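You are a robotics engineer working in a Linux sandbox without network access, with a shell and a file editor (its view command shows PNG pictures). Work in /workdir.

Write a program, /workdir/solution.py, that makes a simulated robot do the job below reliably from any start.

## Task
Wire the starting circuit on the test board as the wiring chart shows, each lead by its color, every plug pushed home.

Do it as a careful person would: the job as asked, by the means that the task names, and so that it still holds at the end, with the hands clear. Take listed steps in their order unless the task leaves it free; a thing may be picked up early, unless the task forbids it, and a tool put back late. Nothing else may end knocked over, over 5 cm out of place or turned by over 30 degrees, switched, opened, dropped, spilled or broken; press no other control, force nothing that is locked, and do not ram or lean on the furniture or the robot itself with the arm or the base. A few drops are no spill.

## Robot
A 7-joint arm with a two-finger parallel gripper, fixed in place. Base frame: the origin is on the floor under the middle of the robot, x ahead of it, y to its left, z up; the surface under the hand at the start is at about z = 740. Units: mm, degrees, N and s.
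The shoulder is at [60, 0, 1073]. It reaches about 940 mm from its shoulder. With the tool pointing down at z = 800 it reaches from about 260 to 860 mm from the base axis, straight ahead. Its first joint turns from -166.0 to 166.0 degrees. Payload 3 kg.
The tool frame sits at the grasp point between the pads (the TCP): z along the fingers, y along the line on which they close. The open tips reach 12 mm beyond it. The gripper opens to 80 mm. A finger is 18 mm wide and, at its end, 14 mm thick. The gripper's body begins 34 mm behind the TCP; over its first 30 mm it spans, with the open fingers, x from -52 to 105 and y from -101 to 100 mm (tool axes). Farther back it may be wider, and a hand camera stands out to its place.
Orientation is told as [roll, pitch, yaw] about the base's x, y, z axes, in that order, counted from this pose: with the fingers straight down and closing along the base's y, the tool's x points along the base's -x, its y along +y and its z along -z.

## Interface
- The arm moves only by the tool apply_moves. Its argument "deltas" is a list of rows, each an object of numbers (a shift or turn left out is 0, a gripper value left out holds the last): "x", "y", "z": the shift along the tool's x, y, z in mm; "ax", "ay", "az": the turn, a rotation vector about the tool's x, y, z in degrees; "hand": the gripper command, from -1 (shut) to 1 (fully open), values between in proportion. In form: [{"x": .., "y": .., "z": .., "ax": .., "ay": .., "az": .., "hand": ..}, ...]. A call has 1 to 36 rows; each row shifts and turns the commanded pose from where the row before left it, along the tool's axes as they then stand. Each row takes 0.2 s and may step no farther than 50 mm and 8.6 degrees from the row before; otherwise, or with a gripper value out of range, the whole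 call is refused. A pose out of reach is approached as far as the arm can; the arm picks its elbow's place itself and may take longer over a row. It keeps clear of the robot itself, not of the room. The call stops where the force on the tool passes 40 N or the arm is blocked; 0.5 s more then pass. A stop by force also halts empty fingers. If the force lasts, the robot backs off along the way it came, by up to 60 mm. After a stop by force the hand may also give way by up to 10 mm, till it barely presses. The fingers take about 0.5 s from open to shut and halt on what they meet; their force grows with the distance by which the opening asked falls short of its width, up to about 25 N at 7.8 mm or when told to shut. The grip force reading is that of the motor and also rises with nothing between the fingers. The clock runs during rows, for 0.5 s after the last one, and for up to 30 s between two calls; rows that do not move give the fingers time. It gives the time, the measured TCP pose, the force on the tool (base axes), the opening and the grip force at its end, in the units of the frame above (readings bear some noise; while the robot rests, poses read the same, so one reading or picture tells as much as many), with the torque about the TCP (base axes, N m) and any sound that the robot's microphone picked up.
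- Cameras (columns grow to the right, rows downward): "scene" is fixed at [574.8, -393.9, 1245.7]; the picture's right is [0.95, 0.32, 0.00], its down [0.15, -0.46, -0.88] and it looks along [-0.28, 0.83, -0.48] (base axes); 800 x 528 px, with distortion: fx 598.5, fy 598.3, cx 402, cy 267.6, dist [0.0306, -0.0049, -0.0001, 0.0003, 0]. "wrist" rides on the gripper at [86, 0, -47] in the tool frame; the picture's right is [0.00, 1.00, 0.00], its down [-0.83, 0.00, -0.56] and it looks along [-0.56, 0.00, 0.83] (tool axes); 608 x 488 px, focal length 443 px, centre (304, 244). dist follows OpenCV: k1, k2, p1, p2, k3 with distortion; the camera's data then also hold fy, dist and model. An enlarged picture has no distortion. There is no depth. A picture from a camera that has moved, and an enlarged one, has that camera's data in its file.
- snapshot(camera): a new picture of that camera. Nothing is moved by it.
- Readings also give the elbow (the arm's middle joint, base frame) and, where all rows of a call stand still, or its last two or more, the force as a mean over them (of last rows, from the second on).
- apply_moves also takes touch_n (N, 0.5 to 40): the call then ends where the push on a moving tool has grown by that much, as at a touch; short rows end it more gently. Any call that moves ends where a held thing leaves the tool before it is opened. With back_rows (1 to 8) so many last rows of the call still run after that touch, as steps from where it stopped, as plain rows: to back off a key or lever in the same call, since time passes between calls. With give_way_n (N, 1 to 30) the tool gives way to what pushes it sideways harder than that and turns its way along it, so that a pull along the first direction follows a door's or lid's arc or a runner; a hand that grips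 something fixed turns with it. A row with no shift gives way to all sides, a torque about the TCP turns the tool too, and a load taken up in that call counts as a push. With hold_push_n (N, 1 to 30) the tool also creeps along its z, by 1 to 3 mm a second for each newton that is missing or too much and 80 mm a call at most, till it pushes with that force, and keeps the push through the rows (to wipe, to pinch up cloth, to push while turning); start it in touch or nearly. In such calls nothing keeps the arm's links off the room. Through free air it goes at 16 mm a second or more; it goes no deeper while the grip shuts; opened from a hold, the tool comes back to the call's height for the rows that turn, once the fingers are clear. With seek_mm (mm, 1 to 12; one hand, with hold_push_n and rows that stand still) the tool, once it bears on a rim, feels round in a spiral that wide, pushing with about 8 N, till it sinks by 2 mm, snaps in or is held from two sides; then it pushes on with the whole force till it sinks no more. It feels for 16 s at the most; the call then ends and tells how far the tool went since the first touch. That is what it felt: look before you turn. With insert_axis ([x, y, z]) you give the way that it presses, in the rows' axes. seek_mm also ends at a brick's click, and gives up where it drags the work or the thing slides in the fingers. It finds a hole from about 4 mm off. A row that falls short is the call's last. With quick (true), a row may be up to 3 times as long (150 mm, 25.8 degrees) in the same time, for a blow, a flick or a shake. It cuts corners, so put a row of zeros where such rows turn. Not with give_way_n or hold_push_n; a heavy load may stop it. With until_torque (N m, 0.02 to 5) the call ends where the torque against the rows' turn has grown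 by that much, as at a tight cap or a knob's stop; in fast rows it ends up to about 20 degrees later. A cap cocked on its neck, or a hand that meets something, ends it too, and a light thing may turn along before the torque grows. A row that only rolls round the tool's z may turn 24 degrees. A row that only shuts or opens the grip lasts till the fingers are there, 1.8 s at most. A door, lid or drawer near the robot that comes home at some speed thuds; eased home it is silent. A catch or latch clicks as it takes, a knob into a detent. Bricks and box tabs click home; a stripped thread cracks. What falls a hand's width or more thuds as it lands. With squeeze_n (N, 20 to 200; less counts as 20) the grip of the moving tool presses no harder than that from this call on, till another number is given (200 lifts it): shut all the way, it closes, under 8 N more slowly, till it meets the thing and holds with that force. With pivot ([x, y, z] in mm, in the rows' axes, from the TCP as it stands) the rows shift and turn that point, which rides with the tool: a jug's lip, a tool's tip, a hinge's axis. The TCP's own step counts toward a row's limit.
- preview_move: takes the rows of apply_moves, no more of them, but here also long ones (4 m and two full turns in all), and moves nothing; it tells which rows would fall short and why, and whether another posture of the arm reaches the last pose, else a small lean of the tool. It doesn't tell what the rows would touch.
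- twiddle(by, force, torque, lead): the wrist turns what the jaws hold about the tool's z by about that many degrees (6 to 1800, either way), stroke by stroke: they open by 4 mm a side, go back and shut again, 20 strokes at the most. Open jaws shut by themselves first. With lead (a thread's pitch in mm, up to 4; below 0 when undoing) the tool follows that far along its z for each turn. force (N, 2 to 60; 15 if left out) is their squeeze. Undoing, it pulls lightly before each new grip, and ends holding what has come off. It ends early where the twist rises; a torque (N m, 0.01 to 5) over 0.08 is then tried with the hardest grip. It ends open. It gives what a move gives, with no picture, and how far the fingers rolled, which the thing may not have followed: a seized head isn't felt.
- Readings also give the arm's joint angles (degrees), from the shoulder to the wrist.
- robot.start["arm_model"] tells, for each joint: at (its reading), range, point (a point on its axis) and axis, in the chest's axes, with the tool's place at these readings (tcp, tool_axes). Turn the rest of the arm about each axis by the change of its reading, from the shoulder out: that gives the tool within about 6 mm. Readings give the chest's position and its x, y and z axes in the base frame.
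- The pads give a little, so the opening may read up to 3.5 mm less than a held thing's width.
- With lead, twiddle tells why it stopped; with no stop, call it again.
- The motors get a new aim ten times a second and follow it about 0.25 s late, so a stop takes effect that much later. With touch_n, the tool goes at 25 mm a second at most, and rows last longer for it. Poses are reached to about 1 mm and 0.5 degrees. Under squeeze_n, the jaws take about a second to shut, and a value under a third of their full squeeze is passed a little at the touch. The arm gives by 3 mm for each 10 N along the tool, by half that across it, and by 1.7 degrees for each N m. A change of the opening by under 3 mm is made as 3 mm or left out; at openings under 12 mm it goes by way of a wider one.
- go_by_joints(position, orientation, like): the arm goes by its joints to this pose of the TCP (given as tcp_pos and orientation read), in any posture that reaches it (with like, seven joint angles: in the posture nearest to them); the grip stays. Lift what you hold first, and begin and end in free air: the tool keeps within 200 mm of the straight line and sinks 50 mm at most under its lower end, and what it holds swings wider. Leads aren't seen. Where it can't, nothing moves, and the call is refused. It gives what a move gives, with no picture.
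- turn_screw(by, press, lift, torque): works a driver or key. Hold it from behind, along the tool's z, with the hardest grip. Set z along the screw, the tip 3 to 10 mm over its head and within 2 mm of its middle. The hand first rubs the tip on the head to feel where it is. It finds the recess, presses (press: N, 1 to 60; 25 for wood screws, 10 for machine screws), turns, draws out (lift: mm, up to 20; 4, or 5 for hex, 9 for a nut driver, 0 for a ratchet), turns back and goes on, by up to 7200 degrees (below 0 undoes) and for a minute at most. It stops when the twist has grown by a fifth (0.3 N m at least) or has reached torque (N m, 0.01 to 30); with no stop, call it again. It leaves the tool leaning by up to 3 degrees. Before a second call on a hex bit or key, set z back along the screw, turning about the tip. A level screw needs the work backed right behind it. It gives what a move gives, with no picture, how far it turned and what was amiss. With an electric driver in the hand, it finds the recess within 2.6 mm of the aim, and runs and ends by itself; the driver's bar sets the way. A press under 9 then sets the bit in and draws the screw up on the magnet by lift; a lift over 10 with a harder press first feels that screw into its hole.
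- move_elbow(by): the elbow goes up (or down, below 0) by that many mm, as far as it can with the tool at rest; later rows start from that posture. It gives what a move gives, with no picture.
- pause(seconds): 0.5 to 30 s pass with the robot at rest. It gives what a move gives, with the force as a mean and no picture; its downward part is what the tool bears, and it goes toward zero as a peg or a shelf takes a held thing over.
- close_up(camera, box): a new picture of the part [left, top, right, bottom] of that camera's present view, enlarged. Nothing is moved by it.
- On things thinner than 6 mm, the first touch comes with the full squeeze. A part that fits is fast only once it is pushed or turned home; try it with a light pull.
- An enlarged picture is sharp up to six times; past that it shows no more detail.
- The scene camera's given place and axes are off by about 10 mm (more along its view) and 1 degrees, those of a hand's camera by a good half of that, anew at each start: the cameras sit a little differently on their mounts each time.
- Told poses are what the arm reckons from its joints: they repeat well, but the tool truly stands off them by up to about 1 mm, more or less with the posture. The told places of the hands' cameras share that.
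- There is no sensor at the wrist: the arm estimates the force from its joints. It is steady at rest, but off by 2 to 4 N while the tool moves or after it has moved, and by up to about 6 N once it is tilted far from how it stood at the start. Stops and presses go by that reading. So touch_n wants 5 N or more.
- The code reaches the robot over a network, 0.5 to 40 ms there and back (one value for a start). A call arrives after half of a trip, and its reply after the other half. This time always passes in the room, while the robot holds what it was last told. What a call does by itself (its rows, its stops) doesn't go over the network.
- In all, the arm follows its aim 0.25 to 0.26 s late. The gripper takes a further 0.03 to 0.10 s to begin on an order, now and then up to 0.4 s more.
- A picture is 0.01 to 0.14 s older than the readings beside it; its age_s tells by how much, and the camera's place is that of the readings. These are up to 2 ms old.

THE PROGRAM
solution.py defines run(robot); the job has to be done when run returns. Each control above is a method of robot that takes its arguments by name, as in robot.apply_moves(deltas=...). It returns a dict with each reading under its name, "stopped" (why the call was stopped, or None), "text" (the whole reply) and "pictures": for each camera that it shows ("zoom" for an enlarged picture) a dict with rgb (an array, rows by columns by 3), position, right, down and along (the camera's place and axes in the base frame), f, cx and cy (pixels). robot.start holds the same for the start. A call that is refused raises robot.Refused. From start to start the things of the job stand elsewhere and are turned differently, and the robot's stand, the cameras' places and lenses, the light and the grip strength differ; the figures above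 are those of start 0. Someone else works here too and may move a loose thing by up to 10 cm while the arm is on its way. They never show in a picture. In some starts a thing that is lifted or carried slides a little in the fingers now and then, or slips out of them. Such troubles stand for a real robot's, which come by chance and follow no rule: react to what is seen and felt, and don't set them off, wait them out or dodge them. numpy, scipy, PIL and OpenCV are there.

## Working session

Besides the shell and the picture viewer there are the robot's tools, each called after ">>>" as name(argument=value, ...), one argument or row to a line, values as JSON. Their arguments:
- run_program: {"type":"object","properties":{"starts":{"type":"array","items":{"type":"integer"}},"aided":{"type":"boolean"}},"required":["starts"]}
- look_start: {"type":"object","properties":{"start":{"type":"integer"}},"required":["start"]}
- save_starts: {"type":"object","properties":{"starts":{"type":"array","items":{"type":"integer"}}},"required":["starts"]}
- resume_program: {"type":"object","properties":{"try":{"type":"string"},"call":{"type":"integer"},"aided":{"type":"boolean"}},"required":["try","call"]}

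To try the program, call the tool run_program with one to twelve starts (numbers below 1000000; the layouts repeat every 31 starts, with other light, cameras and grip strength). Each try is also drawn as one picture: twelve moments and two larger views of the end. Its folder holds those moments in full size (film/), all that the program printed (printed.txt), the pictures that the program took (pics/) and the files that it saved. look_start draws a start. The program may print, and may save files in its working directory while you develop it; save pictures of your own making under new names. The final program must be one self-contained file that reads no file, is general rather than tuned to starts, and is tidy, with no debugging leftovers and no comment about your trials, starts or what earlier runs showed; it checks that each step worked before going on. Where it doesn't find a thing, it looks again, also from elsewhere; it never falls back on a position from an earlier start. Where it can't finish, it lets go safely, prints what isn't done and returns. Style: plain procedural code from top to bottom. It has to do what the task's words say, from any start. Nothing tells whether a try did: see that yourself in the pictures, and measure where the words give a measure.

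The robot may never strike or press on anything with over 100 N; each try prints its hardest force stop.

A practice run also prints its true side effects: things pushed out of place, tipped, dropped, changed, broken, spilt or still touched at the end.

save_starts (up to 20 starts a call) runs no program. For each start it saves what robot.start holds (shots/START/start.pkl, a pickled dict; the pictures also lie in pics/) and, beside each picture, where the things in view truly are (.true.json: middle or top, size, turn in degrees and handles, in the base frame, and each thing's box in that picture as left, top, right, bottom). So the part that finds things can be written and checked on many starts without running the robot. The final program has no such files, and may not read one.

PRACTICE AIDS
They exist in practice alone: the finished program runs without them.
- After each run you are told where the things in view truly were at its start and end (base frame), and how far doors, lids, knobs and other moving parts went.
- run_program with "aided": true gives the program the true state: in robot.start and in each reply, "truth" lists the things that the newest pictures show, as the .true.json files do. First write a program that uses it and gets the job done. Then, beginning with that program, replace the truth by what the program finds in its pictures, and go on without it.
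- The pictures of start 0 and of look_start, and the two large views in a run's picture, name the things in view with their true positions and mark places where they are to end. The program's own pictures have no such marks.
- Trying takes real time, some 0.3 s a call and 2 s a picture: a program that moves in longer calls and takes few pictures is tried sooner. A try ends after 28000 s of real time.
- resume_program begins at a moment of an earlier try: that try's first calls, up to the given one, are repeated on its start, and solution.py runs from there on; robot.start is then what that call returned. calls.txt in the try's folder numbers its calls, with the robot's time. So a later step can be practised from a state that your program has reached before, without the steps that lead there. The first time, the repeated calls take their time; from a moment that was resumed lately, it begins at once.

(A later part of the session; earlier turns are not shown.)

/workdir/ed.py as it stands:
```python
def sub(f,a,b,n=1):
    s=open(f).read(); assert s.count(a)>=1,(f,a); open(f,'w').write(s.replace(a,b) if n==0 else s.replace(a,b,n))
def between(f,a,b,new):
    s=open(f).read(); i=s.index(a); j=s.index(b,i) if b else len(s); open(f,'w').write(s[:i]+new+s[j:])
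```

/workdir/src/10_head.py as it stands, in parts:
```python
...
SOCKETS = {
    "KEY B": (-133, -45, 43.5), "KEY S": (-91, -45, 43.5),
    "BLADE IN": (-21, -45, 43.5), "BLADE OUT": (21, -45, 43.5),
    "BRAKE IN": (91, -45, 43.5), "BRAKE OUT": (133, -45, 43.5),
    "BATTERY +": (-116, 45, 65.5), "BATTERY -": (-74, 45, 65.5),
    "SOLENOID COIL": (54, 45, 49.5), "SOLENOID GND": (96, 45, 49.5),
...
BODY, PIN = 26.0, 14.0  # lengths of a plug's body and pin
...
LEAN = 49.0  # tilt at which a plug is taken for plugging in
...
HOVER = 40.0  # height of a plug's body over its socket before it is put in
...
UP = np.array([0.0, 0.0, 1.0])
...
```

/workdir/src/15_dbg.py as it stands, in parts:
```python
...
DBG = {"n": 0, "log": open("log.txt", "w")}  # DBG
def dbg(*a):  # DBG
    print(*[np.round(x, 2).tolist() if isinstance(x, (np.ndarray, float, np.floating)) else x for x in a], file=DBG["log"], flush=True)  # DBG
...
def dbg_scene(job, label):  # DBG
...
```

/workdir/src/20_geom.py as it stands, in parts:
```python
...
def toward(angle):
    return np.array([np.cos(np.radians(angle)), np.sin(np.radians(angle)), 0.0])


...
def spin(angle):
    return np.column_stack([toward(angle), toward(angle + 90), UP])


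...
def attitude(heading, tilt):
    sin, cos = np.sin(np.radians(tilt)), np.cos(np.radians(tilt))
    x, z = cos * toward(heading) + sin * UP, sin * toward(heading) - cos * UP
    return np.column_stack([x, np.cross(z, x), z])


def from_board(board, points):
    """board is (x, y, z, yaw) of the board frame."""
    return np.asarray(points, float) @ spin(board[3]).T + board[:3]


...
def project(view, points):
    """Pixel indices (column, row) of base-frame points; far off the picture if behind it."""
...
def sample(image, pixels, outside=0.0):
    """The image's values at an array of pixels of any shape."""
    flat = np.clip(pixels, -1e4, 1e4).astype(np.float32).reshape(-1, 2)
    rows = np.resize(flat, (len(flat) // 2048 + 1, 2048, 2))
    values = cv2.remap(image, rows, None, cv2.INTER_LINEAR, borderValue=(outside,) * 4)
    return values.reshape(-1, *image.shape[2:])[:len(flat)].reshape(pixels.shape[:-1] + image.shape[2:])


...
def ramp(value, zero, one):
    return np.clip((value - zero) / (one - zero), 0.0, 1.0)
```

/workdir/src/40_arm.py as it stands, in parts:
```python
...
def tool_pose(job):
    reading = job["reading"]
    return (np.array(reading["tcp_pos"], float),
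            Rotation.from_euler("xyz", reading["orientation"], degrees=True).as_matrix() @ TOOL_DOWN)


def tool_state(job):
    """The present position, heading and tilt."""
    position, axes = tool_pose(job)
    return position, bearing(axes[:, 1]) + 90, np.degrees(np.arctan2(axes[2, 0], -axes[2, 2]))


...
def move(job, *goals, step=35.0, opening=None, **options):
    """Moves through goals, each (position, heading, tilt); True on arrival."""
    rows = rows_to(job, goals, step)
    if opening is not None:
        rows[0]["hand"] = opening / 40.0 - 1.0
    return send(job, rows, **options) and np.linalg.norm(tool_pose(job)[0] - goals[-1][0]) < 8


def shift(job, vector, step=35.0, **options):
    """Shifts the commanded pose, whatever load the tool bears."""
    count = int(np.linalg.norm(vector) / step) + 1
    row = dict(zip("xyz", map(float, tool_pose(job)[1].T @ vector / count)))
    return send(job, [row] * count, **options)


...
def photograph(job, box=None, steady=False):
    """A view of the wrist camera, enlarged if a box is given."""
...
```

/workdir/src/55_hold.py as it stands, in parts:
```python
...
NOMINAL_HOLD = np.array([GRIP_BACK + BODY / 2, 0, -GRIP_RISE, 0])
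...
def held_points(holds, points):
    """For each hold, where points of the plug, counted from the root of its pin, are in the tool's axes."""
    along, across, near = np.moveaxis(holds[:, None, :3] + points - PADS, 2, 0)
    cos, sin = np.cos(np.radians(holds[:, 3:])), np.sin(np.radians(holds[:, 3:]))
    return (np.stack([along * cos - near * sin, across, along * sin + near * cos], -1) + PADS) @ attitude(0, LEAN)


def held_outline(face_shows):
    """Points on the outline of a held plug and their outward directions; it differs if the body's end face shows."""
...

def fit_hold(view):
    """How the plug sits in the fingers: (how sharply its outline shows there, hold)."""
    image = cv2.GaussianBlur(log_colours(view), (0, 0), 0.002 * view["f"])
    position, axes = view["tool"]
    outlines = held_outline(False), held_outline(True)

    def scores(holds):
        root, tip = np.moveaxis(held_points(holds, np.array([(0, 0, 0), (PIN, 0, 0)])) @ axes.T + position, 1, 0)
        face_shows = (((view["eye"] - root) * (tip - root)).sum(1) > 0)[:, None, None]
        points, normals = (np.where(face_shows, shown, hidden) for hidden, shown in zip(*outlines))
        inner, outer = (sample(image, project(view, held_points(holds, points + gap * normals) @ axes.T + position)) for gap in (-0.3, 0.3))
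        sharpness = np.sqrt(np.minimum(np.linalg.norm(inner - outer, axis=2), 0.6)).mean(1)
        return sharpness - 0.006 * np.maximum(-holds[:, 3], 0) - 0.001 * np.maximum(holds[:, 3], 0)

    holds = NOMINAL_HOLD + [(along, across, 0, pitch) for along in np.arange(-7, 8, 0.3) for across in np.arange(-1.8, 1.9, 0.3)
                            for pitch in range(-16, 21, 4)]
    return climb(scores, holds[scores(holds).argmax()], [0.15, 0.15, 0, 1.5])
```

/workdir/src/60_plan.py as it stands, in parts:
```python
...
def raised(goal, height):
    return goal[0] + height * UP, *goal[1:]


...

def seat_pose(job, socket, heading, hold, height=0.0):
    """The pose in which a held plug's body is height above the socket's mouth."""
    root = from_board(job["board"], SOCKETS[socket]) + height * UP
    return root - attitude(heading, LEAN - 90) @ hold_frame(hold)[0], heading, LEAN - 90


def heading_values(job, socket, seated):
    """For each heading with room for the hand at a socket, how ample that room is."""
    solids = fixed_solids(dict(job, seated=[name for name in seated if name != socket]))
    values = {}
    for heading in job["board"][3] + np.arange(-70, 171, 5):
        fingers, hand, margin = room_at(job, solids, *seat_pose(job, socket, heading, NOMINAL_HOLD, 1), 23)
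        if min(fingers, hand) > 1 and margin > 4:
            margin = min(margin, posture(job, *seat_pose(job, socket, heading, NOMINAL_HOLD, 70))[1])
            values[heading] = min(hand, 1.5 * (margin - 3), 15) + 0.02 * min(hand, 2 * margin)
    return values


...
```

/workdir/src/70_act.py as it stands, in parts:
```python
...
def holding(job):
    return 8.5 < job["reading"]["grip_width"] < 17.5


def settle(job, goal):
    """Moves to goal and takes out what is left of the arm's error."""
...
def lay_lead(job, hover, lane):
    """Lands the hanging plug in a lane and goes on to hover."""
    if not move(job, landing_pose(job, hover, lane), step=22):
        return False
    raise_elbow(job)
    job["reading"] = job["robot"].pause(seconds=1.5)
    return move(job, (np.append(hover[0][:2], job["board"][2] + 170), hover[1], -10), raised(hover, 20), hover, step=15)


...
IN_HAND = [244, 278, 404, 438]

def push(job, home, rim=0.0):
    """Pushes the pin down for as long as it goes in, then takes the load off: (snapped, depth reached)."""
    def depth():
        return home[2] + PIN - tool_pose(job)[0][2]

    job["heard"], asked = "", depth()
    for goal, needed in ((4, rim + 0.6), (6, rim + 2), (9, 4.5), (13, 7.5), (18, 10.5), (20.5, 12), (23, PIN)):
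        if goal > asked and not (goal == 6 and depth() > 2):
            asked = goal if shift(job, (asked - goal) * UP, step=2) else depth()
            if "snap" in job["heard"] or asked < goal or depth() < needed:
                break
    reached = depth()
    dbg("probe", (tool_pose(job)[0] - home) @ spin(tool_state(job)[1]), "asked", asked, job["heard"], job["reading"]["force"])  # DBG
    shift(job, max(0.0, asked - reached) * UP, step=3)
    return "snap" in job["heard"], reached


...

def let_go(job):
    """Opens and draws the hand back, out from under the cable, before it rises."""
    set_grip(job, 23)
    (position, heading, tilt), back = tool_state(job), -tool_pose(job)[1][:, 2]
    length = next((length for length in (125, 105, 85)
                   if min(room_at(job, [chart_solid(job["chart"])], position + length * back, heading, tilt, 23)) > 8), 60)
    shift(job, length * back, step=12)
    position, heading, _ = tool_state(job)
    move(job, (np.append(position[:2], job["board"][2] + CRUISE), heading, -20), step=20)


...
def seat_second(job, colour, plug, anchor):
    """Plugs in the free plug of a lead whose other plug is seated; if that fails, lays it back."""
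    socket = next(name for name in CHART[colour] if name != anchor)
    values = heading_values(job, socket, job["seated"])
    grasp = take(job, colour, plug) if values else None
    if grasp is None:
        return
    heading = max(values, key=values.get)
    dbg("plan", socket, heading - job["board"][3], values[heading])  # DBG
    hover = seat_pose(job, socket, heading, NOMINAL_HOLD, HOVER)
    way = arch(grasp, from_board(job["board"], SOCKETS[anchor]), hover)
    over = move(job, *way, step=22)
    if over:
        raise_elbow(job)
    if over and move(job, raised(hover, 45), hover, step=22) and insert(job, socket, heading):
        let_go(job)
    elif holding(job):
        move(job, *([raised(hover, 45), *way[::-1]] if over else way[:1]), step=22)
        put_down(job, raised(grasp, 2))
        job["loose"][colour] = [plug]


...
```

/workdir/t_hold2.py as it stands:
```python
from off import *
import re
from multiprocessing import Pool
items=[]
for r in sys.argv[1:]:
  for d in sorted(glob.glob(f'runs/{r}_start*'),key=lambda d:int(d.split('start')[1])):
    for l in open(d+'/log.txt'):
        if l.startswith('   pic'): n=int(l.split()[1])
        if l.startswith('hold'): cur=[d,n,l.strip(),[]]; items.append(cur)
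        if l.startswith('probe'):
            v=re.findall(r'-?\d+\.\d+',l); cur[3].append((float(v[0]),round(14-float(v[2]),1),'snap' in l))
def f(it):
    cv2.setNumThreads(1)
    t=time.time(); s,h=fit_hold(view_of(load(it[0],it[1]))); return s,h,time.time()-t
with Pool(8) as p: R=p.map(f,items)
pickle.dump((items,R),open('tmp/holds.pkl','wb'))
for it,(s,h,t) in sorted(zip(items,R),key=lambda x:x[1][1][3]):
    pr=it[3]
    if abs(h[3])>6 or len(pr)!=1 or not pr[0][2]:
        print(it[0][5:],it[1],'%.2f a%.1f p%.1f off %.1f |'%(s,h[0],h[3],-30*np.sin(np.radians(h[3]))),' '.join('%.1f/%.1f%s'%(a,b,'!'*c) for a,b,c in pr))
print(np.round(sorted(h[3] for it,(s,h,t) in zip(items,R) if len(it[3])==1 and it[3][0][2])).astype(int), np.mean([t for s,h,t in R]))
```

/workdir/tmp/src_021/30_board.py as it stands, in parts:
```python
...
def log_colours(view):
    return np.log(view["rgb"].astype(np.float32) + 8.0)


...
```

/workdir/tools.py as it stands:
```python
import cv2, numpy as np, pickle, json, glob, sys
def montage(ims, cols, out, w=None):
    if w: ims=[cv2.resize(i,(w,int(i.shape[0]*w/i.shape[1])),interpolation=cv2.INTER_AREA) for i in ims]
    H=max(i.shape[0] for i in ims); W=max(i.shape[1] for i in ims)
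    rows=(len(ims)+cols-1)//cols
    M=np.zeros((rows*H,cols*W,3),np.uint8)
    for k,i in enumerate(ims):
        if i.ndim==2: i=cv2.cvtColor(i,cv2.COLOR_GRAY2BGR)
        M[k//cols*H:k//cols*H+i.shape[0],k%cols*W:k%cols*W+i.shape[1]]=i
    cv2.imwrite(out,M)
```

```bash
cd /workdir && python - <<'E'
from ed import *
between('src/55_hold.py','def fit_hold(',None,'''def fit_hold(view):
    """How the plug sits in the fingers: (the share of its outline that shows sharply there, hold)."""
    image = cv2.GaussianBlur(log_colours(view), (0, 0), 0.001 * view["f"])
    position, axes = view["tool"]
    outlines = held_outline(False), held_outline(True)

    def best_of(holds, gap):
        root, tip = np.moveaxis(held_points(holds, np.array([(0, 0, 0), (PIN, 0, 0)])) @ axes.T + position, 1, 0)
        face_shows = (((view["eye"] - root) * (tip - root)).sum(1) > 0)[:, None, None]
        points, normals = (np.where(face_shows, shown, hidden) for hidden, shown in zip(*outlines))
        inner, outer = (sample(image, project(view, held_points(holds, points + side * normals) @ axes.T + position)) for side in (-gap, gap))
        scores = np.sqrt(np.minimum(np.linalg.norm(inner - outer, axis=2) / (0.2 + 1.33 * gap), 1.0)).mean(1)
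        scores += 0.005 * np.minimum(holds[:, 3], 0)
        return scores.max(), holds[scores.argmax()]

    straight = best_of(NOMINAL_HOLD + [(along, across, 0, 0) for along in np.arange(-9, 10, 0.2) for across in np.arange(-2, 2.1, 0.2)], 0.35)
    pitched = best_of(straight[1] + [(along, across, 0, pitch) for along in np.arange(-2.5, 2.6, 0.12) for across in (-0.1, 0, 0.1)
                                     for pitch in range(-16, 23, 2)], 0.15)
    return pitched if pitched[0] > 0.89 else (min(straight[0], 0.89), straight[1])
''')
between('src/60_plan.py','def seat_pose(','def heading_values','''def seat_pose(job, socket, heading, hold, height=0.0):
    """The pose in which a held plug, sitting straight, has its body height above the socket's mouth."""
    root = from_board(job["board"], SOCKETS[socket]) + height * UP
    return root - attitude(heading, LEAN - 90) @ attitude(0, LEAN).T @ hold[:3], heading, LEAN - 90


''')
between('src/70_act.py','def push(','def let_go(','''def push(job, home, rim):
    """Pushes the pin down, and once it is in the hole rocks the plug upright wherever it jams.

    Ends with the load taken off: (snapped, depth reached).
    """
    def depth():
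        return home[0][2] + PIN - tool_pose(job)[0][2]

    job["heard"], asked, goal = "", depth(), rim + 4
    side, sides, sway = (tool_pose(job)[0] - home[0]) @ toward(home[1]), [0.5, 3.0, -2.0, 5.0, -4.0, 0.5], 0.0
    for count in range(12):
        done = shift(job, (asked - goal) * UP + sway * toward(home[1]), step=2)
        asked, sway = goal if done else depth(), 0.0
        jammed = asked - depth() > 3
        dbg("   step", (tool_pose(job)[0] - home[0]) @ toward(home[1]), depth(), asked)  # DBG
        if "snap" in job["heard"] or not done or depth() > PIN + 4 or depth() < rim + (2.3 if count else 0.6) or jammed and not sides:
            break
        if jammed and count:
            sway = sides.pop(0) - side
            side += sway
        goal = rim + 6 if depth() < rim + 2.3 else depth() + 5.5 + 0.2 * count
    reached = depth()
    dbg("probe", (tool_pose(job)[0] - home[0]) @ spin(tool_state(job)[1]), "asked", asked, job["heard"], job["reading"]["force"])  # DBG
    shift(job, max(0.0, asked - reached) * UP, step=3)
    return "snap" in job["heard"], reached


def push_home(job, socket, heading, hold):
    """Feels for the hole, each miss ruling out the places near it, and pushes the plug in until it snaps."""
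    home, misses = seat_pose(job, socket, heading, hold), []
    along, across = np.meshgrid(np.arange(-12, 9.1, 0.25), np.arange(-3.5, 3.6, 0.25))
    holes = home[0] + along[..., None] * toward(heading) + across[..., None] * toward(heading + 90)
    belief = np.exp(-0.5 * ((along + 0.6 + 0.45 * hold[3]) / 1.6) ** 2) + 0.2 * np.exp(-0.5 * ((along + 0.9 + 0.2 * hold[3]) / 3.6) ** 2)
    belief *= np.exp(-0.5 * (across / 0.6) ** 2)
    for _ in range(8):
        aim = holes.reshape(-1, 3)[cv2.GaussianBlur(belief, (0, 0), 3.5).argmax()]
        if not settle(job, (aim + (PIN + 2.5) * UP, *home[1:])) or not holding(job):
            return False
        snapped, depth = push(job, home, min(misses, default=0.3 + 0.005 * hold[3] ** 2))
        if snapped or depth > 5:
            return snapped
        misses.append(depth)
        miss = np.linalg.norm((holes - tool_pose(job)[0])[..., :2], axis=2)
        belief = cv2.GaussianBlur(belief * (0.03 + ramp(miss, 1.0, 2.0)), (0, 0), 1.0)
        shift(job, max(1.0, depth + 2.5) * UP, step=5)
    return False


def insert(job, socket, heading):
    """From above a socket, sees how the plug sits in the fingers and pushes it home; else it comes back up."""
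    hover = seat_pose(job, socket, heading, NOMINAL_HOLD, HOVER)
    high = fit_hold(photograph(job, IN_HAND))
    dbg("high", *high)  # DBG
    if move(job, hover, step=15) and holding(job):
        low = fit_hold(photograph(job, IN_HAND))
        score, hold = high if high[0] > low[0] + 0.03 and low[0] < 0.94 else low
        dbg("hold", score, hold, "low", *low)  # DBG
        dbg_scene(job, "hover " + socket)  # DBG
        if score > 0.7 and hold[0] > 15.5 and push_home(job, socket, heading, hold):
            job["seated"][socket] = heading
            return True
    if holding(job):
        shift(job, (hover[0][2] - tool_pose(job)[0][2]) * UP, step=6)
    else:
        let_go(job)
    return False


''')
sub('src/70_act.py','''    """Lands the hanging plug in a lane and goes on to hover."""''','''    """Lands the hanging plug in a lane and goes on to above hover."""''')
sub('src/70_act.py','''job["board"][2] + 170), hover[1], -10), raised(hover, 20), hover, step=15)''','''job["board"][2] + 185), hover[1], -10), raised(hover, 45), step=15)''')
sub('src/70_act.py','move(job, raised(hover, 45), hover, step=22) and insert','move(job, raised(hover, 45), step=22) and insert')
E
python t_hold2.py 021 024 | cut -c1-130 | awk '$3<0.9 || NR<5'| head -40
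```

```text
024_start13 70 0.97 a20.5 p-2.0 off 1.0 | 0.2/1.3 -2.9/0.1 2.1/10.3 0.7/15.1!
021_start5 28 0.54 a17.4 p0.0 off -0.0 | 
021_start7 28 0.91 a17.3 p0.0 off -0.0 | -1.0/1.1 -1.6/4.0 0.8/0.4 -2.2/5.4 0.3/10.0
021_start8 19 0.85 a17.8 p0.0 off -0.0 | -1.9/5.7 -0.6/14.0!
021_start8 27 0.66 a21.2 p0.0 off -0.0 | 
021_start11 28 0.82 a19.6 p0.0 off -0.0 | 2.0/14.7
024_start6 20 0.78 a19.0 p0.0 off -0.0 | -0.8/0.6 -2.7/0.6 1.4/0.6 -5.6/6.2 -1.1/14.4!
024_start8 19 0.89 a18.0 p0.0 off -0.0 | -0.2/6.8 -0.3/14.2!
024_start8 30 0.82 a19.4 p0.0 off -0.0 | -0.9/1.1 -1.9/4.5 1.3/-0.3 -2.1/6.7 0.8/8.9
024_start8 67 0.60 a22.2 p0.0 off -0.0 | 
024_start9 30 0.88 a17.8 p0.0 off -0.0 | 0.1/7.2 0.5/13.8!
024_start10 24 0.75 a19.6 p0.0 off -0.0 | -0.8/0.6 -3.8/0.8 1.6/0.5 -2.0/0.6 -6.2/0.7 0.5/0.6 3.8/14.4!
024_start10 69 0.89 a18.2 p0.0 off -0.0 | -1.2/0.1 1.7/-0.1 -3.2/4.0 -0.1/-0.1 -3.5/3.7 -3.5/3.9 -3.5/3.4 -3.8/3.7
024_start13 59 0.82 a20.0 p0.0 off -0.0 | -0.8/-0.4 -3.1/13.3!
024_start14 19 0.82 a19.0 p0.0 off -0.0 | -2.9/6.6 0.3/10.2
024_start14 35 0.75 a18.8 p0.0 off -0.0 | -0.9/-0.1 -2.8/6.6 1.1/13.5!
024_start14 46 0.85 a17.8 p0.0 off -0.0 | -0.1/-0.4 -1.6/13.2!
024_start14 75 0.89 a16.6 p0.0 off -0.0 | -1.6/6.7 -0.2/9.8
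[-4 -2 -2  0  0  0  0  0  0  0  0  0  0  0  0  0  0  0  0  0  0  0  0  0
  0  0  0  0  0  0  0  0  0  0  0  0  0  0  0  0  0  0  0  0  0  0  0  0
  0  0  0  0  0  0  0  0  0  0  0  0  0  0  0  0  0  0  0  0  2  2  2  2
```

```bash
cd /workdir && sed -i 's/pitched\[0\] > 0.89 else (min(straight\[0\], 0.89)/pitched[0] > 0.875 else (min(straight[0], 0.875)/' src/55_hold.py && for s in 6 10 12; do echo "--- $s"; grep -E "^(== wire|plan|shift|unplug|take|   close|aside)|stopped|force" runs/024_start$s/log.txt | cut -c1-165 | awk '/== wire (green|yellow)/{p=1} /== wire red/{p=0} p' | head -44; done
```

```text
--- 6
== wire green ['BLADE OUT', 'SOLENOID COIL'] [0, 186] t 233.5
   close 0.85 [-365.39, -33.45, 6.19] -75.46 rise 0.31
plan SOLENOID COIL 55.0 5.0
== wire green ['BLADE OUT'] [0] t 293.9
   close 0.87 [279.69, 79.86, 5.12] 12.22 rise 0.16
plan BLADE OUT 100.0 12.89
   mv t=317.0 n=32 [31.6, -4.4, 319.1] sw 164 tilt 0 F [-1.4, -0.7, 0.8] w 0.0 [14, -26, -12, 147, -6, 59, -159]  stopped in row 28: the held thing left the tool; th
== wire green ['BLADE OUT'] [] t 379.3
unplug SOLENOID COIL
plan SOLENOID COIL 125.0 -20.0
== wire green ['BLADE OUT'] [122] t 455.4
shift ([251.0, 18.0, 6.0], 46, (0, 0), [300.0, 15.0, 6.0], 30)
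   close 0.84 [252.28, 16.6, 10.81] 55.04 rise -23.44
   mv t=478.1 n=4 [300.3, 15.1, 20.6] sw 149 tilt 0 F [-0.4, -0.9, 0.5] w 11.3 [-26, 28, -5, 137, 8, 16, -158]  stopped in row 4: the force on the tool changed by as
== wire green ['BLADE OUT'] [68] t 488.8
shift ([280.0, 12.0, 6.0], 44, (0, 0), [300.0, -15.0, 6.0], 30)
   close 0.84 [280.31, 12.24, 4.62] 44.54 rise -1.41
== wire green ['BLADE OUT'] [81] t 521.9
shift ([279.0, -9.0, 6.0], 33, (0, 0), [300.0, -45.0, 6.0], 30)
   close 0.86 [279.05, -9.81, 5.31] 33.41 rise -1.25
== wire green ['BLADE OUT'] [98] t 554.3
shift ([266.0, -35.0, 6.0], 27, (0, 0), [300.0, -75.0, 6.0], 15)
   close 0.86 [266.55, -35.7, 5.31] 27.16 rise -0.94
== wire green ['BLADE OUT'] [87] t 586.0
unplug SOLENOID COIL
plan SOLENOID COIL 55.0 5.0
== wire green ['BLADE OUT'] [0] t 646.4
shift ([228.0, 107.0, 6.0], 119, (180, 0), [255.0, 120.0, 6.0], 120)
   close 0.9 [228.17, 105.58, 5.56] 119.47 rise 0.31
== wire green ['BLADE OUT'] [0] t 672.3
   close 0.83 [254.54, 120.95, 5.38] 116.54 rise -0.31
plan BLADE OUT 100.0 12.89
   mv t=765.7 n=4 [257.9, 115.4, 19.8] sw -133 tilt 49 F [-1.8, 0.5, 1.0] w 11.1 [-56, 40, 28, 123, 97, 26, 24]  stopped in row 4: the force on the tool changed by a
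== wire green ['BLADE OUT'] [2] t 777.8
shift ([233.0, 113.0, 6.0], 106, (180, 0), [270.0, 150.0, 6.0], 90)
   close 0.77 [233.28, 111.26, 4.5] 104.29 rise 0.62
take: missed 0.0
== wire green ['BLADE OUT'] [43] t 802.8
shift ([226.0, 74.0, 6.0], 78, (0, 0), [285.0, 105.0, 6.0], 45)
   close 0.8 [226.16, 72.44, 4.94] 76.79 rise -1.56
== wire yellow ['BLADE IN', 'BRAKE OUT'] [149, 152] t 837.4
   close 0.82 [-274.29, -45.27, 5.75] -78.53 rise -2.97
--- 10
== wire green ['BLADE OUT', 'SOLENOID COIL'] [0, 0] t 322.1
   close 0.77 [-390.5, -165.42, 5.31] -121.62 rise 0.94
plan SOLENOID COIL 40.0 -35.0
== wire green ['BLADE OUT'] [0] t 382.4
   close 0.75 [270.82, -111.06, 8.94] -23.24 rise -12.5
plan BLADE OUT 100.0 12.89
== wire yellow ['BLADE IN', 'BRAKE OUT'] [0, 0] t 431.0
   close 0.67 [-279.85, -133.14, 6.5] -93.24 rise -0.31
plan BRAKE OUT -65.0 25.0
== wire yellow ['BLADE IN'] [45] t 495.5
shift ([245.0, 35.0, 6.0], 49, (0, 0), [300.0, 75.0, 6.0], 45)
   close 0.76 [244.74, 35.12, 7.12] 48.63 rise -1.72
== wire yellow ['BLADE IN'] [0] t 525.7
   close 0.69 [288.68, 71.13, 4.5] 33.07 rise 0.62
plan BLADE IN 85.0 15.35
   mv t=546.6 n=29 [132.5, -47.2, 306.5] sw 142 tilt 0 F [-0.5, 0.2, -28.8] w 11.2 [31, -21, 14, 144, 5, 57, -140]  stopped in row 22: the force on the tool passed i
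== wire yellow ['BLADE IN'] [0] t 563.5
shift ([284.0, 65.0, 6.0], -5, (0, 0), [315.0, 45.0, 6.0], 15)
   close 0.69 [282.31, 64.82, 7.44] -6.74 rise -1.25
== wire yellow ['BLADE IN'] [1] t 593.4
shift ([314.0, 41.0, 6.0], -17, (0, 0), [345.0, 30.0, 6.0], -15)
   close 0.73 [311.29, 41.54, 7.94] -17.49 rise 1.09
== wire yellow ['BLADE IN'] [0] t 621.9
unplug BRAKE OUT
plan BRAKE OUT -70.0 0.0
== wire yellow ['BLADE IN'] [0] t 675.4
   close 0.68 [374.0, -90.75, 5.75] -61.18 rise -0.94
plan BLADE IN 85.0 15.35
--- 12
== wire green ['BLADE OUT', 'SOLENOID COIL'] [0, 0] t 252.6
   close 0.77 [-255.54, -162.27, 5.94] -88.37 rise 0.0
plan SOLENOID COIL 130.0 -20.0
== wire green ['BLADE OUT'] [51] t 322.5
shift None
== wire green ['BLADE OUT'] [45] t 325.7
unplug SOLENOID COIL
plan SOLENOID COIL 80.0 -10.0
== wire green ['BLADE OUT'] [0] t 385.6
   close 0.79 [300.52, 16.12, 5.5] -33.62 rise 0.16
plan BLADE OUT 100.0 12.89
== wire yellow ['BLADE IN', 'BRAKE OUT'] [0, 0] t 433.9
   close 0.79 [-114.36, -188.28, 5.38] -129.68 rise -0.78
aside (0, 22) ([-300.0, 75.0, 6.0], 45)
== wire yellow ['BLADE IN', 'BRAKE OUT'] [0, 0] t 481.7
   close 0.86 [-295.57, 69.12, 8.0] 44.19 rise -1.09
plan BRAKE OUT 50.0 -20.0
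== wire yellow ['BLADE IN'] [0] t 542.6
   close 0.8 [352.73, -112.91, 6.19] -25.62 rise -1.25
plan BLADE IN 85.0 15.35
```

```bash
cd /workdir && grep -E "scene" runs/024_start6/log.txt | head -20 | tr '\n' ';'; grep -n -E "^== wire|^   pic" runs/024_start6/log.txt | grep -A1 "== wire green" | grep pic | tr '\n' ' '; echo; grep -n -E "^== wire|^   pic" runs/024_start10/log.txt | grep -B1 "== wire yellow" | grep pic | tr '\n' ' '; echo;  grep -n -E "^== wire|^   pic" runs/024_start6/log.txt | grep -B1 "== wire green" | grep pic | tr '\n' ' ';  echo;  grep -n -E "^== wire|^   pic" runs/024_start12/log.txt | grep -B1 "== wire green" | grep pic | tr '\n' ' '
```

```text
   scene 1 hover BRAKE IN;   scene 2 hover KEY S;   scene 3 hover SOLENOID COIL;   scene 4 hover SOLENOID COIL;   scene 5 hover SOLENOID COIL;   scene 6 hover BLADE OUT;205:   pic 22 248:   pic 26 336:   pic 36 362:   pic 38 390:   pic 41 419:   pic 44 448:   pic 47 485:   pic 50 510:   pic 52 536:   pic 55 623:   pic 59 653:   pic 62 
372:   pic 33 421:   pic 37 448:   pic 40 479:   pic 43 509:   pic 46 539:   pic 49 575:   pic 51 
194:   pic 21 239:   pic 25 313:   pic 35 353:   pic 37 381:   pic 40 410:   pic 43 439:   pic 46 468:   pic 49 501:   pic 51 528:   pic 54 613:   pic 58 643:   pic 61 
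205:   pic 24 254:   pic 28 261:   pic 29 295:   pic 31 
```

```bash
cd /workdir && python -c "
from tools import *
L=[(6,25),(6,35),(6,37),(6,43),(6,51),(6,58),(10,36),(10,42),(10,48),(12,28)]
ims=[]
for s,n in L:
    im=cv2.imread(f'runs/024_start{s}/v{n:03d}.png'); cv2.putText(im,f'{s}:{n}',(8,28),0,0.9,(255,255,0),2); ims.append(im)
montage(ims,4,'tmp/m1.png',w=480)"
```

```text
(no output)
```

View /workdir/tmp/m1.png

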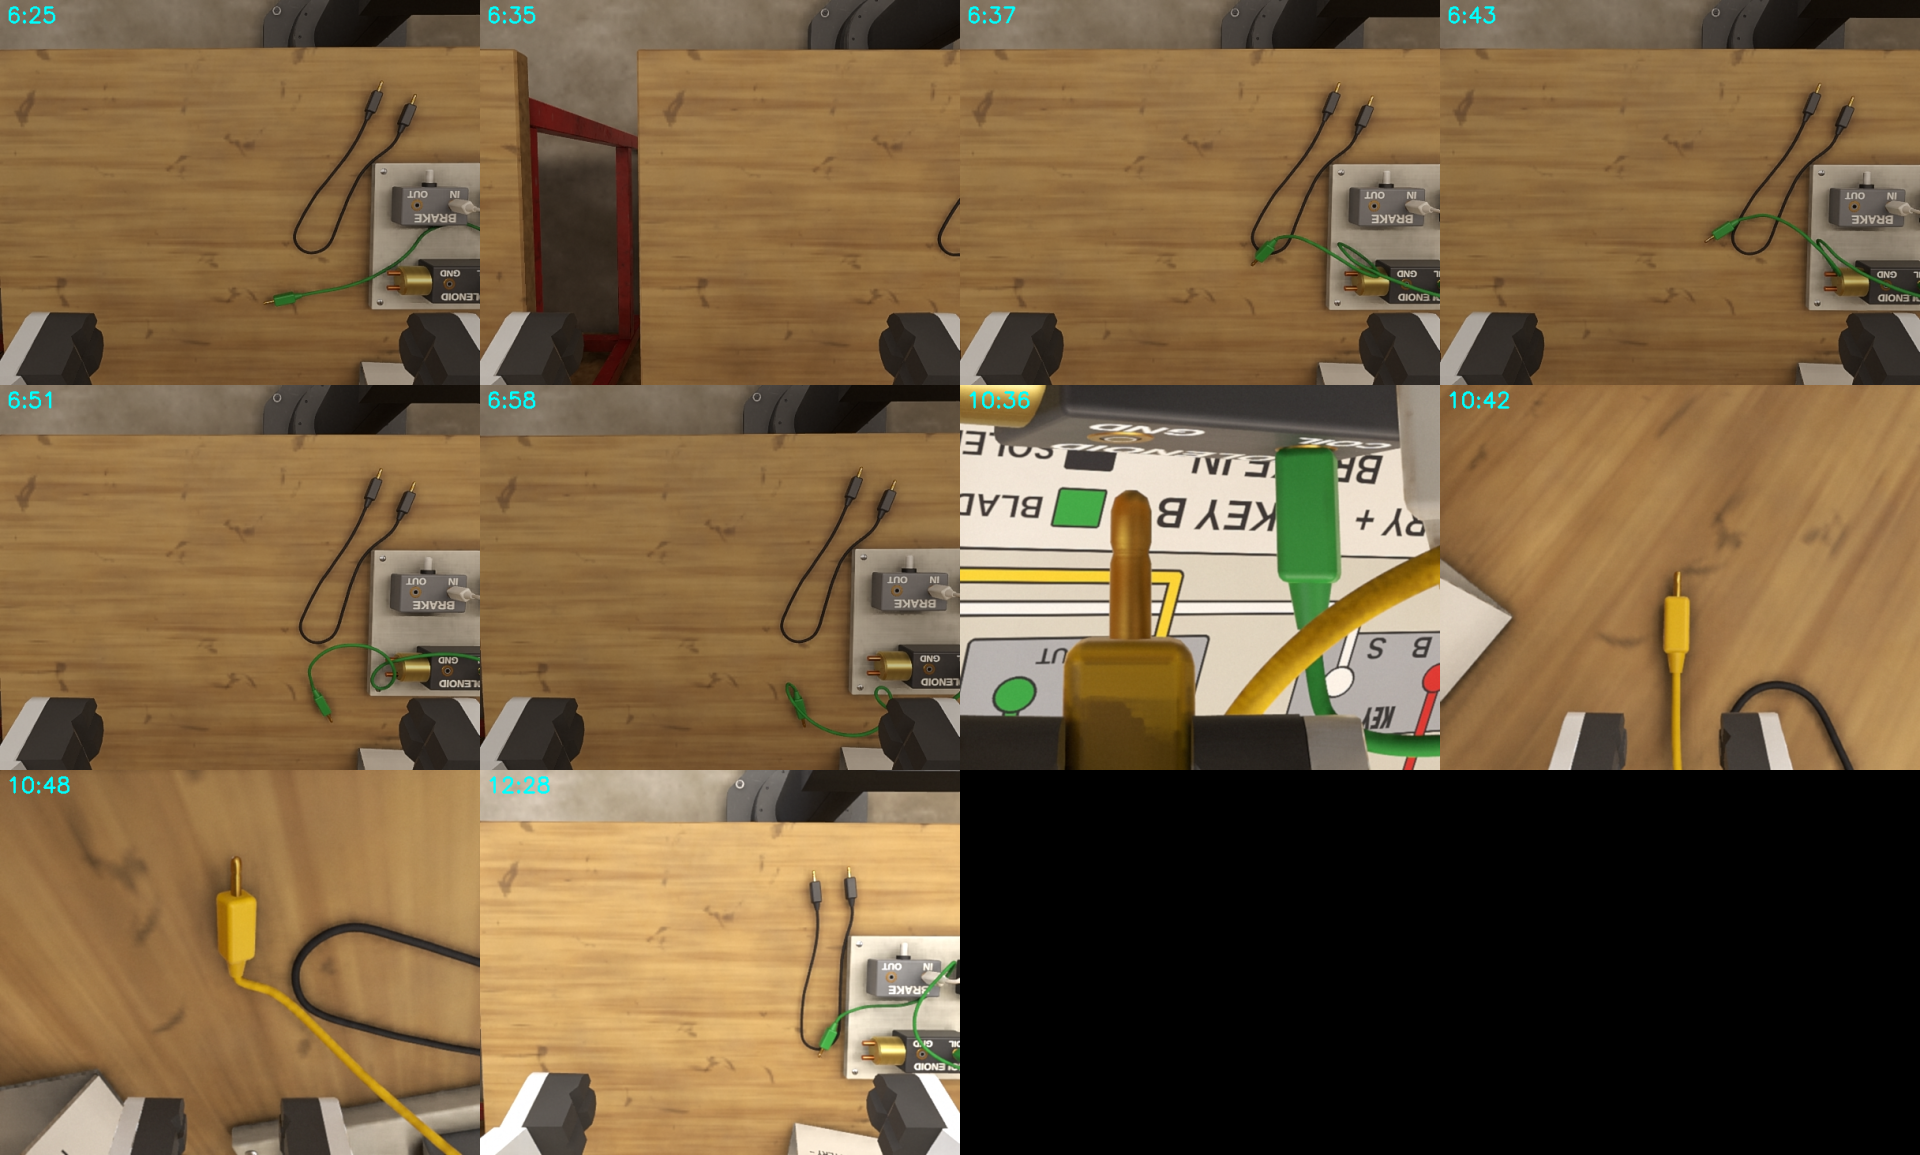

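```bash
cd /workdir && grep -H -E "left the tool|passed its" runs/02[0-4]_*/log.txt | sed 's/runs\///; s/\/log.txt: *mv//' | cut -c1-190; grep -n -A12 "^probe.*snap" runs/024_start11/log.txt | tail -22 | cut -c1-200
```

```text
020_start4 t=380.4 n=6 [20.5, -41.8, 58.9] sw 206 tilt -41 F [-0.7, -1.6, 1.5] w 11.4 [58, 32, -21, 120, -1, 69, -198]  stopped in row 6: the force on the tool passed its limit at 40 N (the 
021_start5 t=311.4 n=36 [181.6, 13.6, 274.4] sw 112 tilt 12 F [1.6, -0.8, 0.4] w 0.0 [-107, -10, 36, 138, -7, 44, -111] thud stopped in row 16: the held thing left the tool; the commanded po
021_start8 t=470.4 n=5 [-19.4, -6.5, 142.8] sw 172 tilt -33 F [-0.9, 2.1, 0.2] w 23.4 [10, 35, 42, 108, -12, 78, -160] pop stopped in row 4: the force on the tool passed its limit at 50 N (t
024_start10 t=546.6 n=29 [132.5, -47.2, 306.5] sw 142 tilt 0 F [-0.5, 0.2, -28.8] w 11.2 [31, -21, 14, 144, 5, 57, -140]  stopped in row 22: the force on the tool passed its limit at 41 N (t
024_start6 t=317.0 n=32 [31.6, -4.4, 319.1] sw 164 tilt 0 F [-1.4, -0.7, 0.8] w 0.0 [14, -26, -12, 147, -6, 59, -159]  stopped in row 28: the held thing left the tool; the commanded pose is 
024_start8 t=1137.8 n=3 [-67.7, 49.7, 81.6] sw 124 tilt -41 F [-0.7, 3.3, -0.9] w 0.0 [46, 40, -1, 99, 33, 73, -148]  stopped in row 3: the held thing left the tool; the commanded pose is no
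338-   mv t=399.1 n=1 [3.9, 43.4, 220.2] sw 181 tilt -20 F [-1.2, -0.9, -0.6] w 23.4 [70, 16, -13, 113, 5, 72, -180]  
339-   mv t=405.8 n=31 [-331.5, -42.9, 363.5] sw -42 tilt 30 F [-0.9, -2.7, -1.5] w 80.0 [94, 31, -12, 70, 24, 104, 39]  
340-   mv t=406.6 n=1 [-329.6, -42.3, 366.4] sw -42 tilt 30 F [-0.1, -0.4, -1.5] w 80.0 [94, 30, -12, 70, 24, 104, 38]  
341-   pic 36
342-   plug yellow 0.95 [-165.58, -151.36, 6.0] -107.25
343-   plug yellow 0.94 [-124.0, -165.46, 6.0] -107.25
344-   plug red 0.98 [-341.82, -62.3, 6.0] -80.75
345-   plug red 0.97 [-298.42, -55.19, 6.0] -80.94
--
408:probe [0.21, -0.56, 0.84] asked 18     snap [-2.1, -2.1, 21.9]
409-   mv t=501.7 n=2 [137.1, -53.6, 64.6] sw 36 tilt -41 F [-0.5, -1.8, 7.5] w 11.4 [112, 30, -64, 155, 130, 49, -140]  
410-   mv t=503.0 n=1 [137.2, -53.5, 64.0] sw 36 tilt -41 F [-0.7, -1.2, 0.9] w 23.4 [111, 30, -64, 155, 130, 49, -140]  
411-   mv t=505.4 n=9 [171.8, -112.9, 142.9] sw 42 tilt -41 F [-0.8, -0.5, -0.1] w 23.4 [154, 25, -115, 168, 112, 46, -133]  
412-   mv t=506.3 n=4 [172.1, -112.3, 162.4] sw 42 tilt -36 F [0.7, -1.0, 2.0] w 23.4 [158, 34, -116, 168, 103, 47, -119]  
413-   mv t=507.1 n=2 [172.1, -112.3, 162.4] sw 42 tilt -36 F [0.7, -1.0, 1.9] w 23.4 [158, 34, -116, 168, 103, 47, -119]  
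414-   mv t=507.8 n=2 [172.1, -112.3, 162.4] sw 42 tilt -36 F [0.7, -1.0, 2.0] w 23.4 [158, 34, -116, 168, 103, 47, -119]  
415-   mv t=508.5 n=2 [172.1, -112.3, 162.4] sw 42 tilt -36 F [0.7, -1.0, 2.1] w 23.4 [158, 34, -116, 168, 103, 47, -119]  
416-   mv t=509.3 n=2 [172.1, -112.3, 162.4] sw 42 tilt -36 F [0.7, -1.0, 2.0] w 23.4 [158, 34, -116, 168, 103, 47, -119]  
417-   mv t=510.0 n=2 [172.1, -112.3, 162.4] sw 42 tilt -36 F [0.7, -1.1, 2.0] w 23.4 [158, 34, -116, 168, 103, 47, -119]  
418-   mv t=510.7 n=2 [172.1, -112.3, 162.4] sw 42 tilt -36 F [0.7, -1.0, 2.0] w 23.4 [158, 34, -116, 168, 103, 47, -119]  
419-   mv t=511.4 n=2 [172.1, -112.3, 162.4] sw 42 tilt -36 F [0.7, -1.1, 2.0] w 23.4 [158, 34, -116, 168, 103, 47, -119]  
420-   mv t=512.2 n=2 [172.1, -112.3, 162.4] sw 42 tilt -36 F [0.8, -1.0, 2.0] w 23.4 [158, 34, -116, 168, 103, 47, -119]  
```

```bash
cd /workdir && for s in 9 10 12 13 14; do echo "-- $s"; awk '/^TRUE/{p=1} p' runs/024_start$s/log.txt | grep -E "^(TRUE|pressed)|snap|pop" | sed -E 's/SOLENOID //; s/BATTERY /BAT/; s/   mv .*\] +(snap|pop).*/<\1>/; s/^TRUE ([A-Z+ -]+) (-?[0-9.]+) .*/\1 \2/; s/^pressed ([A-Z+ -]+) (-?[0-9.]+) (-?[0-9.]+) \[.*, (.*)\].*/[\1 \2→\3 F\4]/' | tr '\n' ';'; echo; done
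```

```text
-- 9
BRAKE IN -0.33;KEY S -0.33;COIL -0.33;BLADE OUT -0.33;BRAKE OUT -0.33;BLADE IN -0.33;KEY B -0.33;BAT+ -0.33;GND -0.33;BAT- -0.67;[KEY B -4→-0.3 F-7.1];[BRAKE OUT -4.5→-0.9 F1.8];[BAT+ -5→-0.4 F-7.6];[BRAKE IN -6→-3.0 F-6.9];BRAKE IN 2.67;KEY S -0.33;COIL -0.33;BLADE OUT -0.33;BRAKE OUT -0.33;BLADE IN -0.33;KEY B 0.0;BAT+ 0.0;GND -0.33;BAT- -0.67;[KEY B 8→0.4 F20.8];[BRAKE OUT 8→0.3 F21.5];[BAT+ 8→0.9 F15.8];[BRAKE IN 8→3.0 F11.5];BRAKE IN -0.33;KEY S -0.33;COIL -0.33;BLADE OUT -0.33;BRAKE OUT -0.33;BLADE IN -0.33;KEY B 0.0;BAT+ -0.67;GND -0.33;BAT- -0.67;
-- 10
BRAKE IN -0.33;KEY S -0.33;COIL -0.33;BLADE OUT -0.33;BRAKE OUT -0.33;BLADE IN -0.33;KEY B -0.67;BAT+ -0.33;GND -0.33;BAT- -0.33;[GND -4→-0.8 F-10.4];[KEY B -4.5→-1.4 F-9.2];[BAT- -5→-0.7 F-8.9];[BAT+ -6→-2.3 F-9.6];BRAKE IN -0.33;KEY S -0.33;COIL -0.33;BLADE OUT -0.33;BRAKE OUT -0.33;BLADE IN -0.33;KEY B 0.67;BAT+ 2.33;GND 0.33;BAT- 0.67;[GND 8→0.7 F18.5];[KEY B 8→1.3 F15.7];[BAT- 8→1.2 F15.9];[BAT+ 8→2.8 F13.1];BRAKE IN -0.33;KEY S -0.33;COIL -0.33;BLADE OUT -0.33;BRAKE OUT -0.33;BLADE IN -0.33;KEY B -0.33;BAT+ -0.33;GND -0.33;BAT- -0.33;
-- 12
BRAKE IN -0.33;KEY S -0.33;COIL -0.33;BLADE OUT -0.33;BRAKE OUT -0.33;BLADE IN -0.33;KEY B -0.33;BAT+ -0.33;GND -0.33;BAT- -0.33;[COIL -4→-1.5 F-8.4];[BLADE OUT -4.5→-2.2 F-7.6];[BRAKE IN -5→-1.4 F-8.9];[GND -6→-2.0 F-8.4];BRAKE IN 0.67;KEY S -0.33;COIL 1.33;BLADE OUT 1.67;BRAKE OUT -0.33;BLADE IN -0.33;KEY B -0.33;BAT+ -0.33;GND 1.67;BAT- -0.33;[COIL 8→1.8 F15.1];[BLADE OUT 8→2.2 F22.0];[BRAKE IN 8→1.5 F27.4];[GND 8→1.8 F19.1];BRAKE IN -0.33;KEY S -0.33;COIL -0.33;BLADE OUT -0.33;BRAKE OUT -0.33;BLADE IN -0.33;KEY B -0.33;BAT+ -0.33;GND -0.33;BAT- -0.33;
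-- 13
BRAKE IN -0.33;KEY S -0.33;COIL -0.33;BLADE OUT 1.33;BRAKE OUT -0.33;BLADE IN -0.33;KEY B -0.33;BAT+ -0.33;GND -0.33;BAT- -0.67;[GND -4→0.0 F-1.6];[BRAKE OUT -4.5→-1.3 F-6.3];[BLADE IN -5→-1.7 F-6.9];[BAT- -6→-2.4 F-6.3];BRAKE IN -0.33;KEY S -0.33;COIL -0.33;BLADE OUT 1.33;BRAKE OUT 1.0;BLADE IN 1.67;KEY B -0.33;BAT+ -0.33;GND -0.33;BAT- 2.0;[GND 8→0.1 F18.5];[BRAKE OUT 8→1.6 F16.0];[BLADE IN 8→2.1 F16.4];[BAT- 8→2.4 F15.0];BRAKE IN -0.33;KEY S -0.33;COIL -0.33;BLADE OUT 1.33;BRAKE OUT -0.33;BLADE IN 0.0;KEY B -0.33;BAT+ -0.33;GND -0.33;BAT- -0.33;
-- 14
BRAKE IN -0.33;KEY S -0.33;COIL -0.33;BLADE OUT -0.33;BRAKE OUT -0.33;BLADE IN -0.33;KEY B -0.33;BAT+ 0.0;GND -0.33;BAT- -0.33;[BLADE IN -4→-2.4 F-0.2];[BAT+ -4.5→-1.0 F-8.2];[KEY B -5→-1.7 F-9.4];[COIL -6→-2.8 F-9.6];BRAKE IN -0.33;KEY S -0.33;COIL 2.67;BLADE OUT -0.33;BRAKE OUT -0.33;BLADE IN -0.33;KEY B 1.67;BAT+ 0.67;GND -0.33;BAT- -0.33;[BLADE IN 8→0.2 F17.5];[BAT+ 8→1.2 F13.6];[KEY B 8→2.1 F14.7];[COIL 8→3.2 F11.6];BRAKE IN -0.33;KEY S -0.33;COIL -0.33;BLADE OUT -0.33;BRAKE OUT -0.33;BLADE IN -0.33;KEY B -0.33;BAT+ -0.33;GND -0.33;BAT- -0.33;
```

```bash
cd /workdir && cat > chk.py <<'E'
# data for the socket check: sets() -> list of (dir, socket, true lift, [(side, picno)])
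import glob,re
def sets(pattern='runs/024_start*'):
    out=[]
    for d in sorted(glob.glob(pattern)):
        true={}; zs={}; prev=''
        def flush():
            for k,v in zs.items(): out.append((d,k,true.get(k),v))
            zs.clear()
        for l in open(d+'/log.txt'):
            if l.startswith('TRUE'):
                if zs: flush(); true={}
                m=re.match(r'TRUE ([A-Z+ -]+?) (-?\d[\d.]*|unseen)',l); true[m[1]]=None if m[2]=='unseen' else float(m[2])+0.33
            if l.startswith('   zoom'):
                w=l.split(); zs.setdefault(' '.join(w[1:-2]),[]).append((int(w[-2]),int(w[-1])))
        flush()
    return out
E
python -c "
from chk import *; from tools import *
S=sets(); print(len(S), np.bincount([len(s[3]) for s in S]))
ims=[]
for d,k,t,v in [s for s in S if s[2] is not None and s[2]>1.5][:7]:
    for side,n in (v+[v[-1]]*5)[:5]:
        im=cv2.imread(f'{d}/v{n:03d}.png'); cv2.putText(im,f'{k[-8:]} {t:.1f} {side}',(8,40),0,1.3,(255,255,0),3); ims.append(im)
montage(ims,5,'tmp/m1.png',w=300)"
```

```text
120 [  0   0   0   0   2 118]
```

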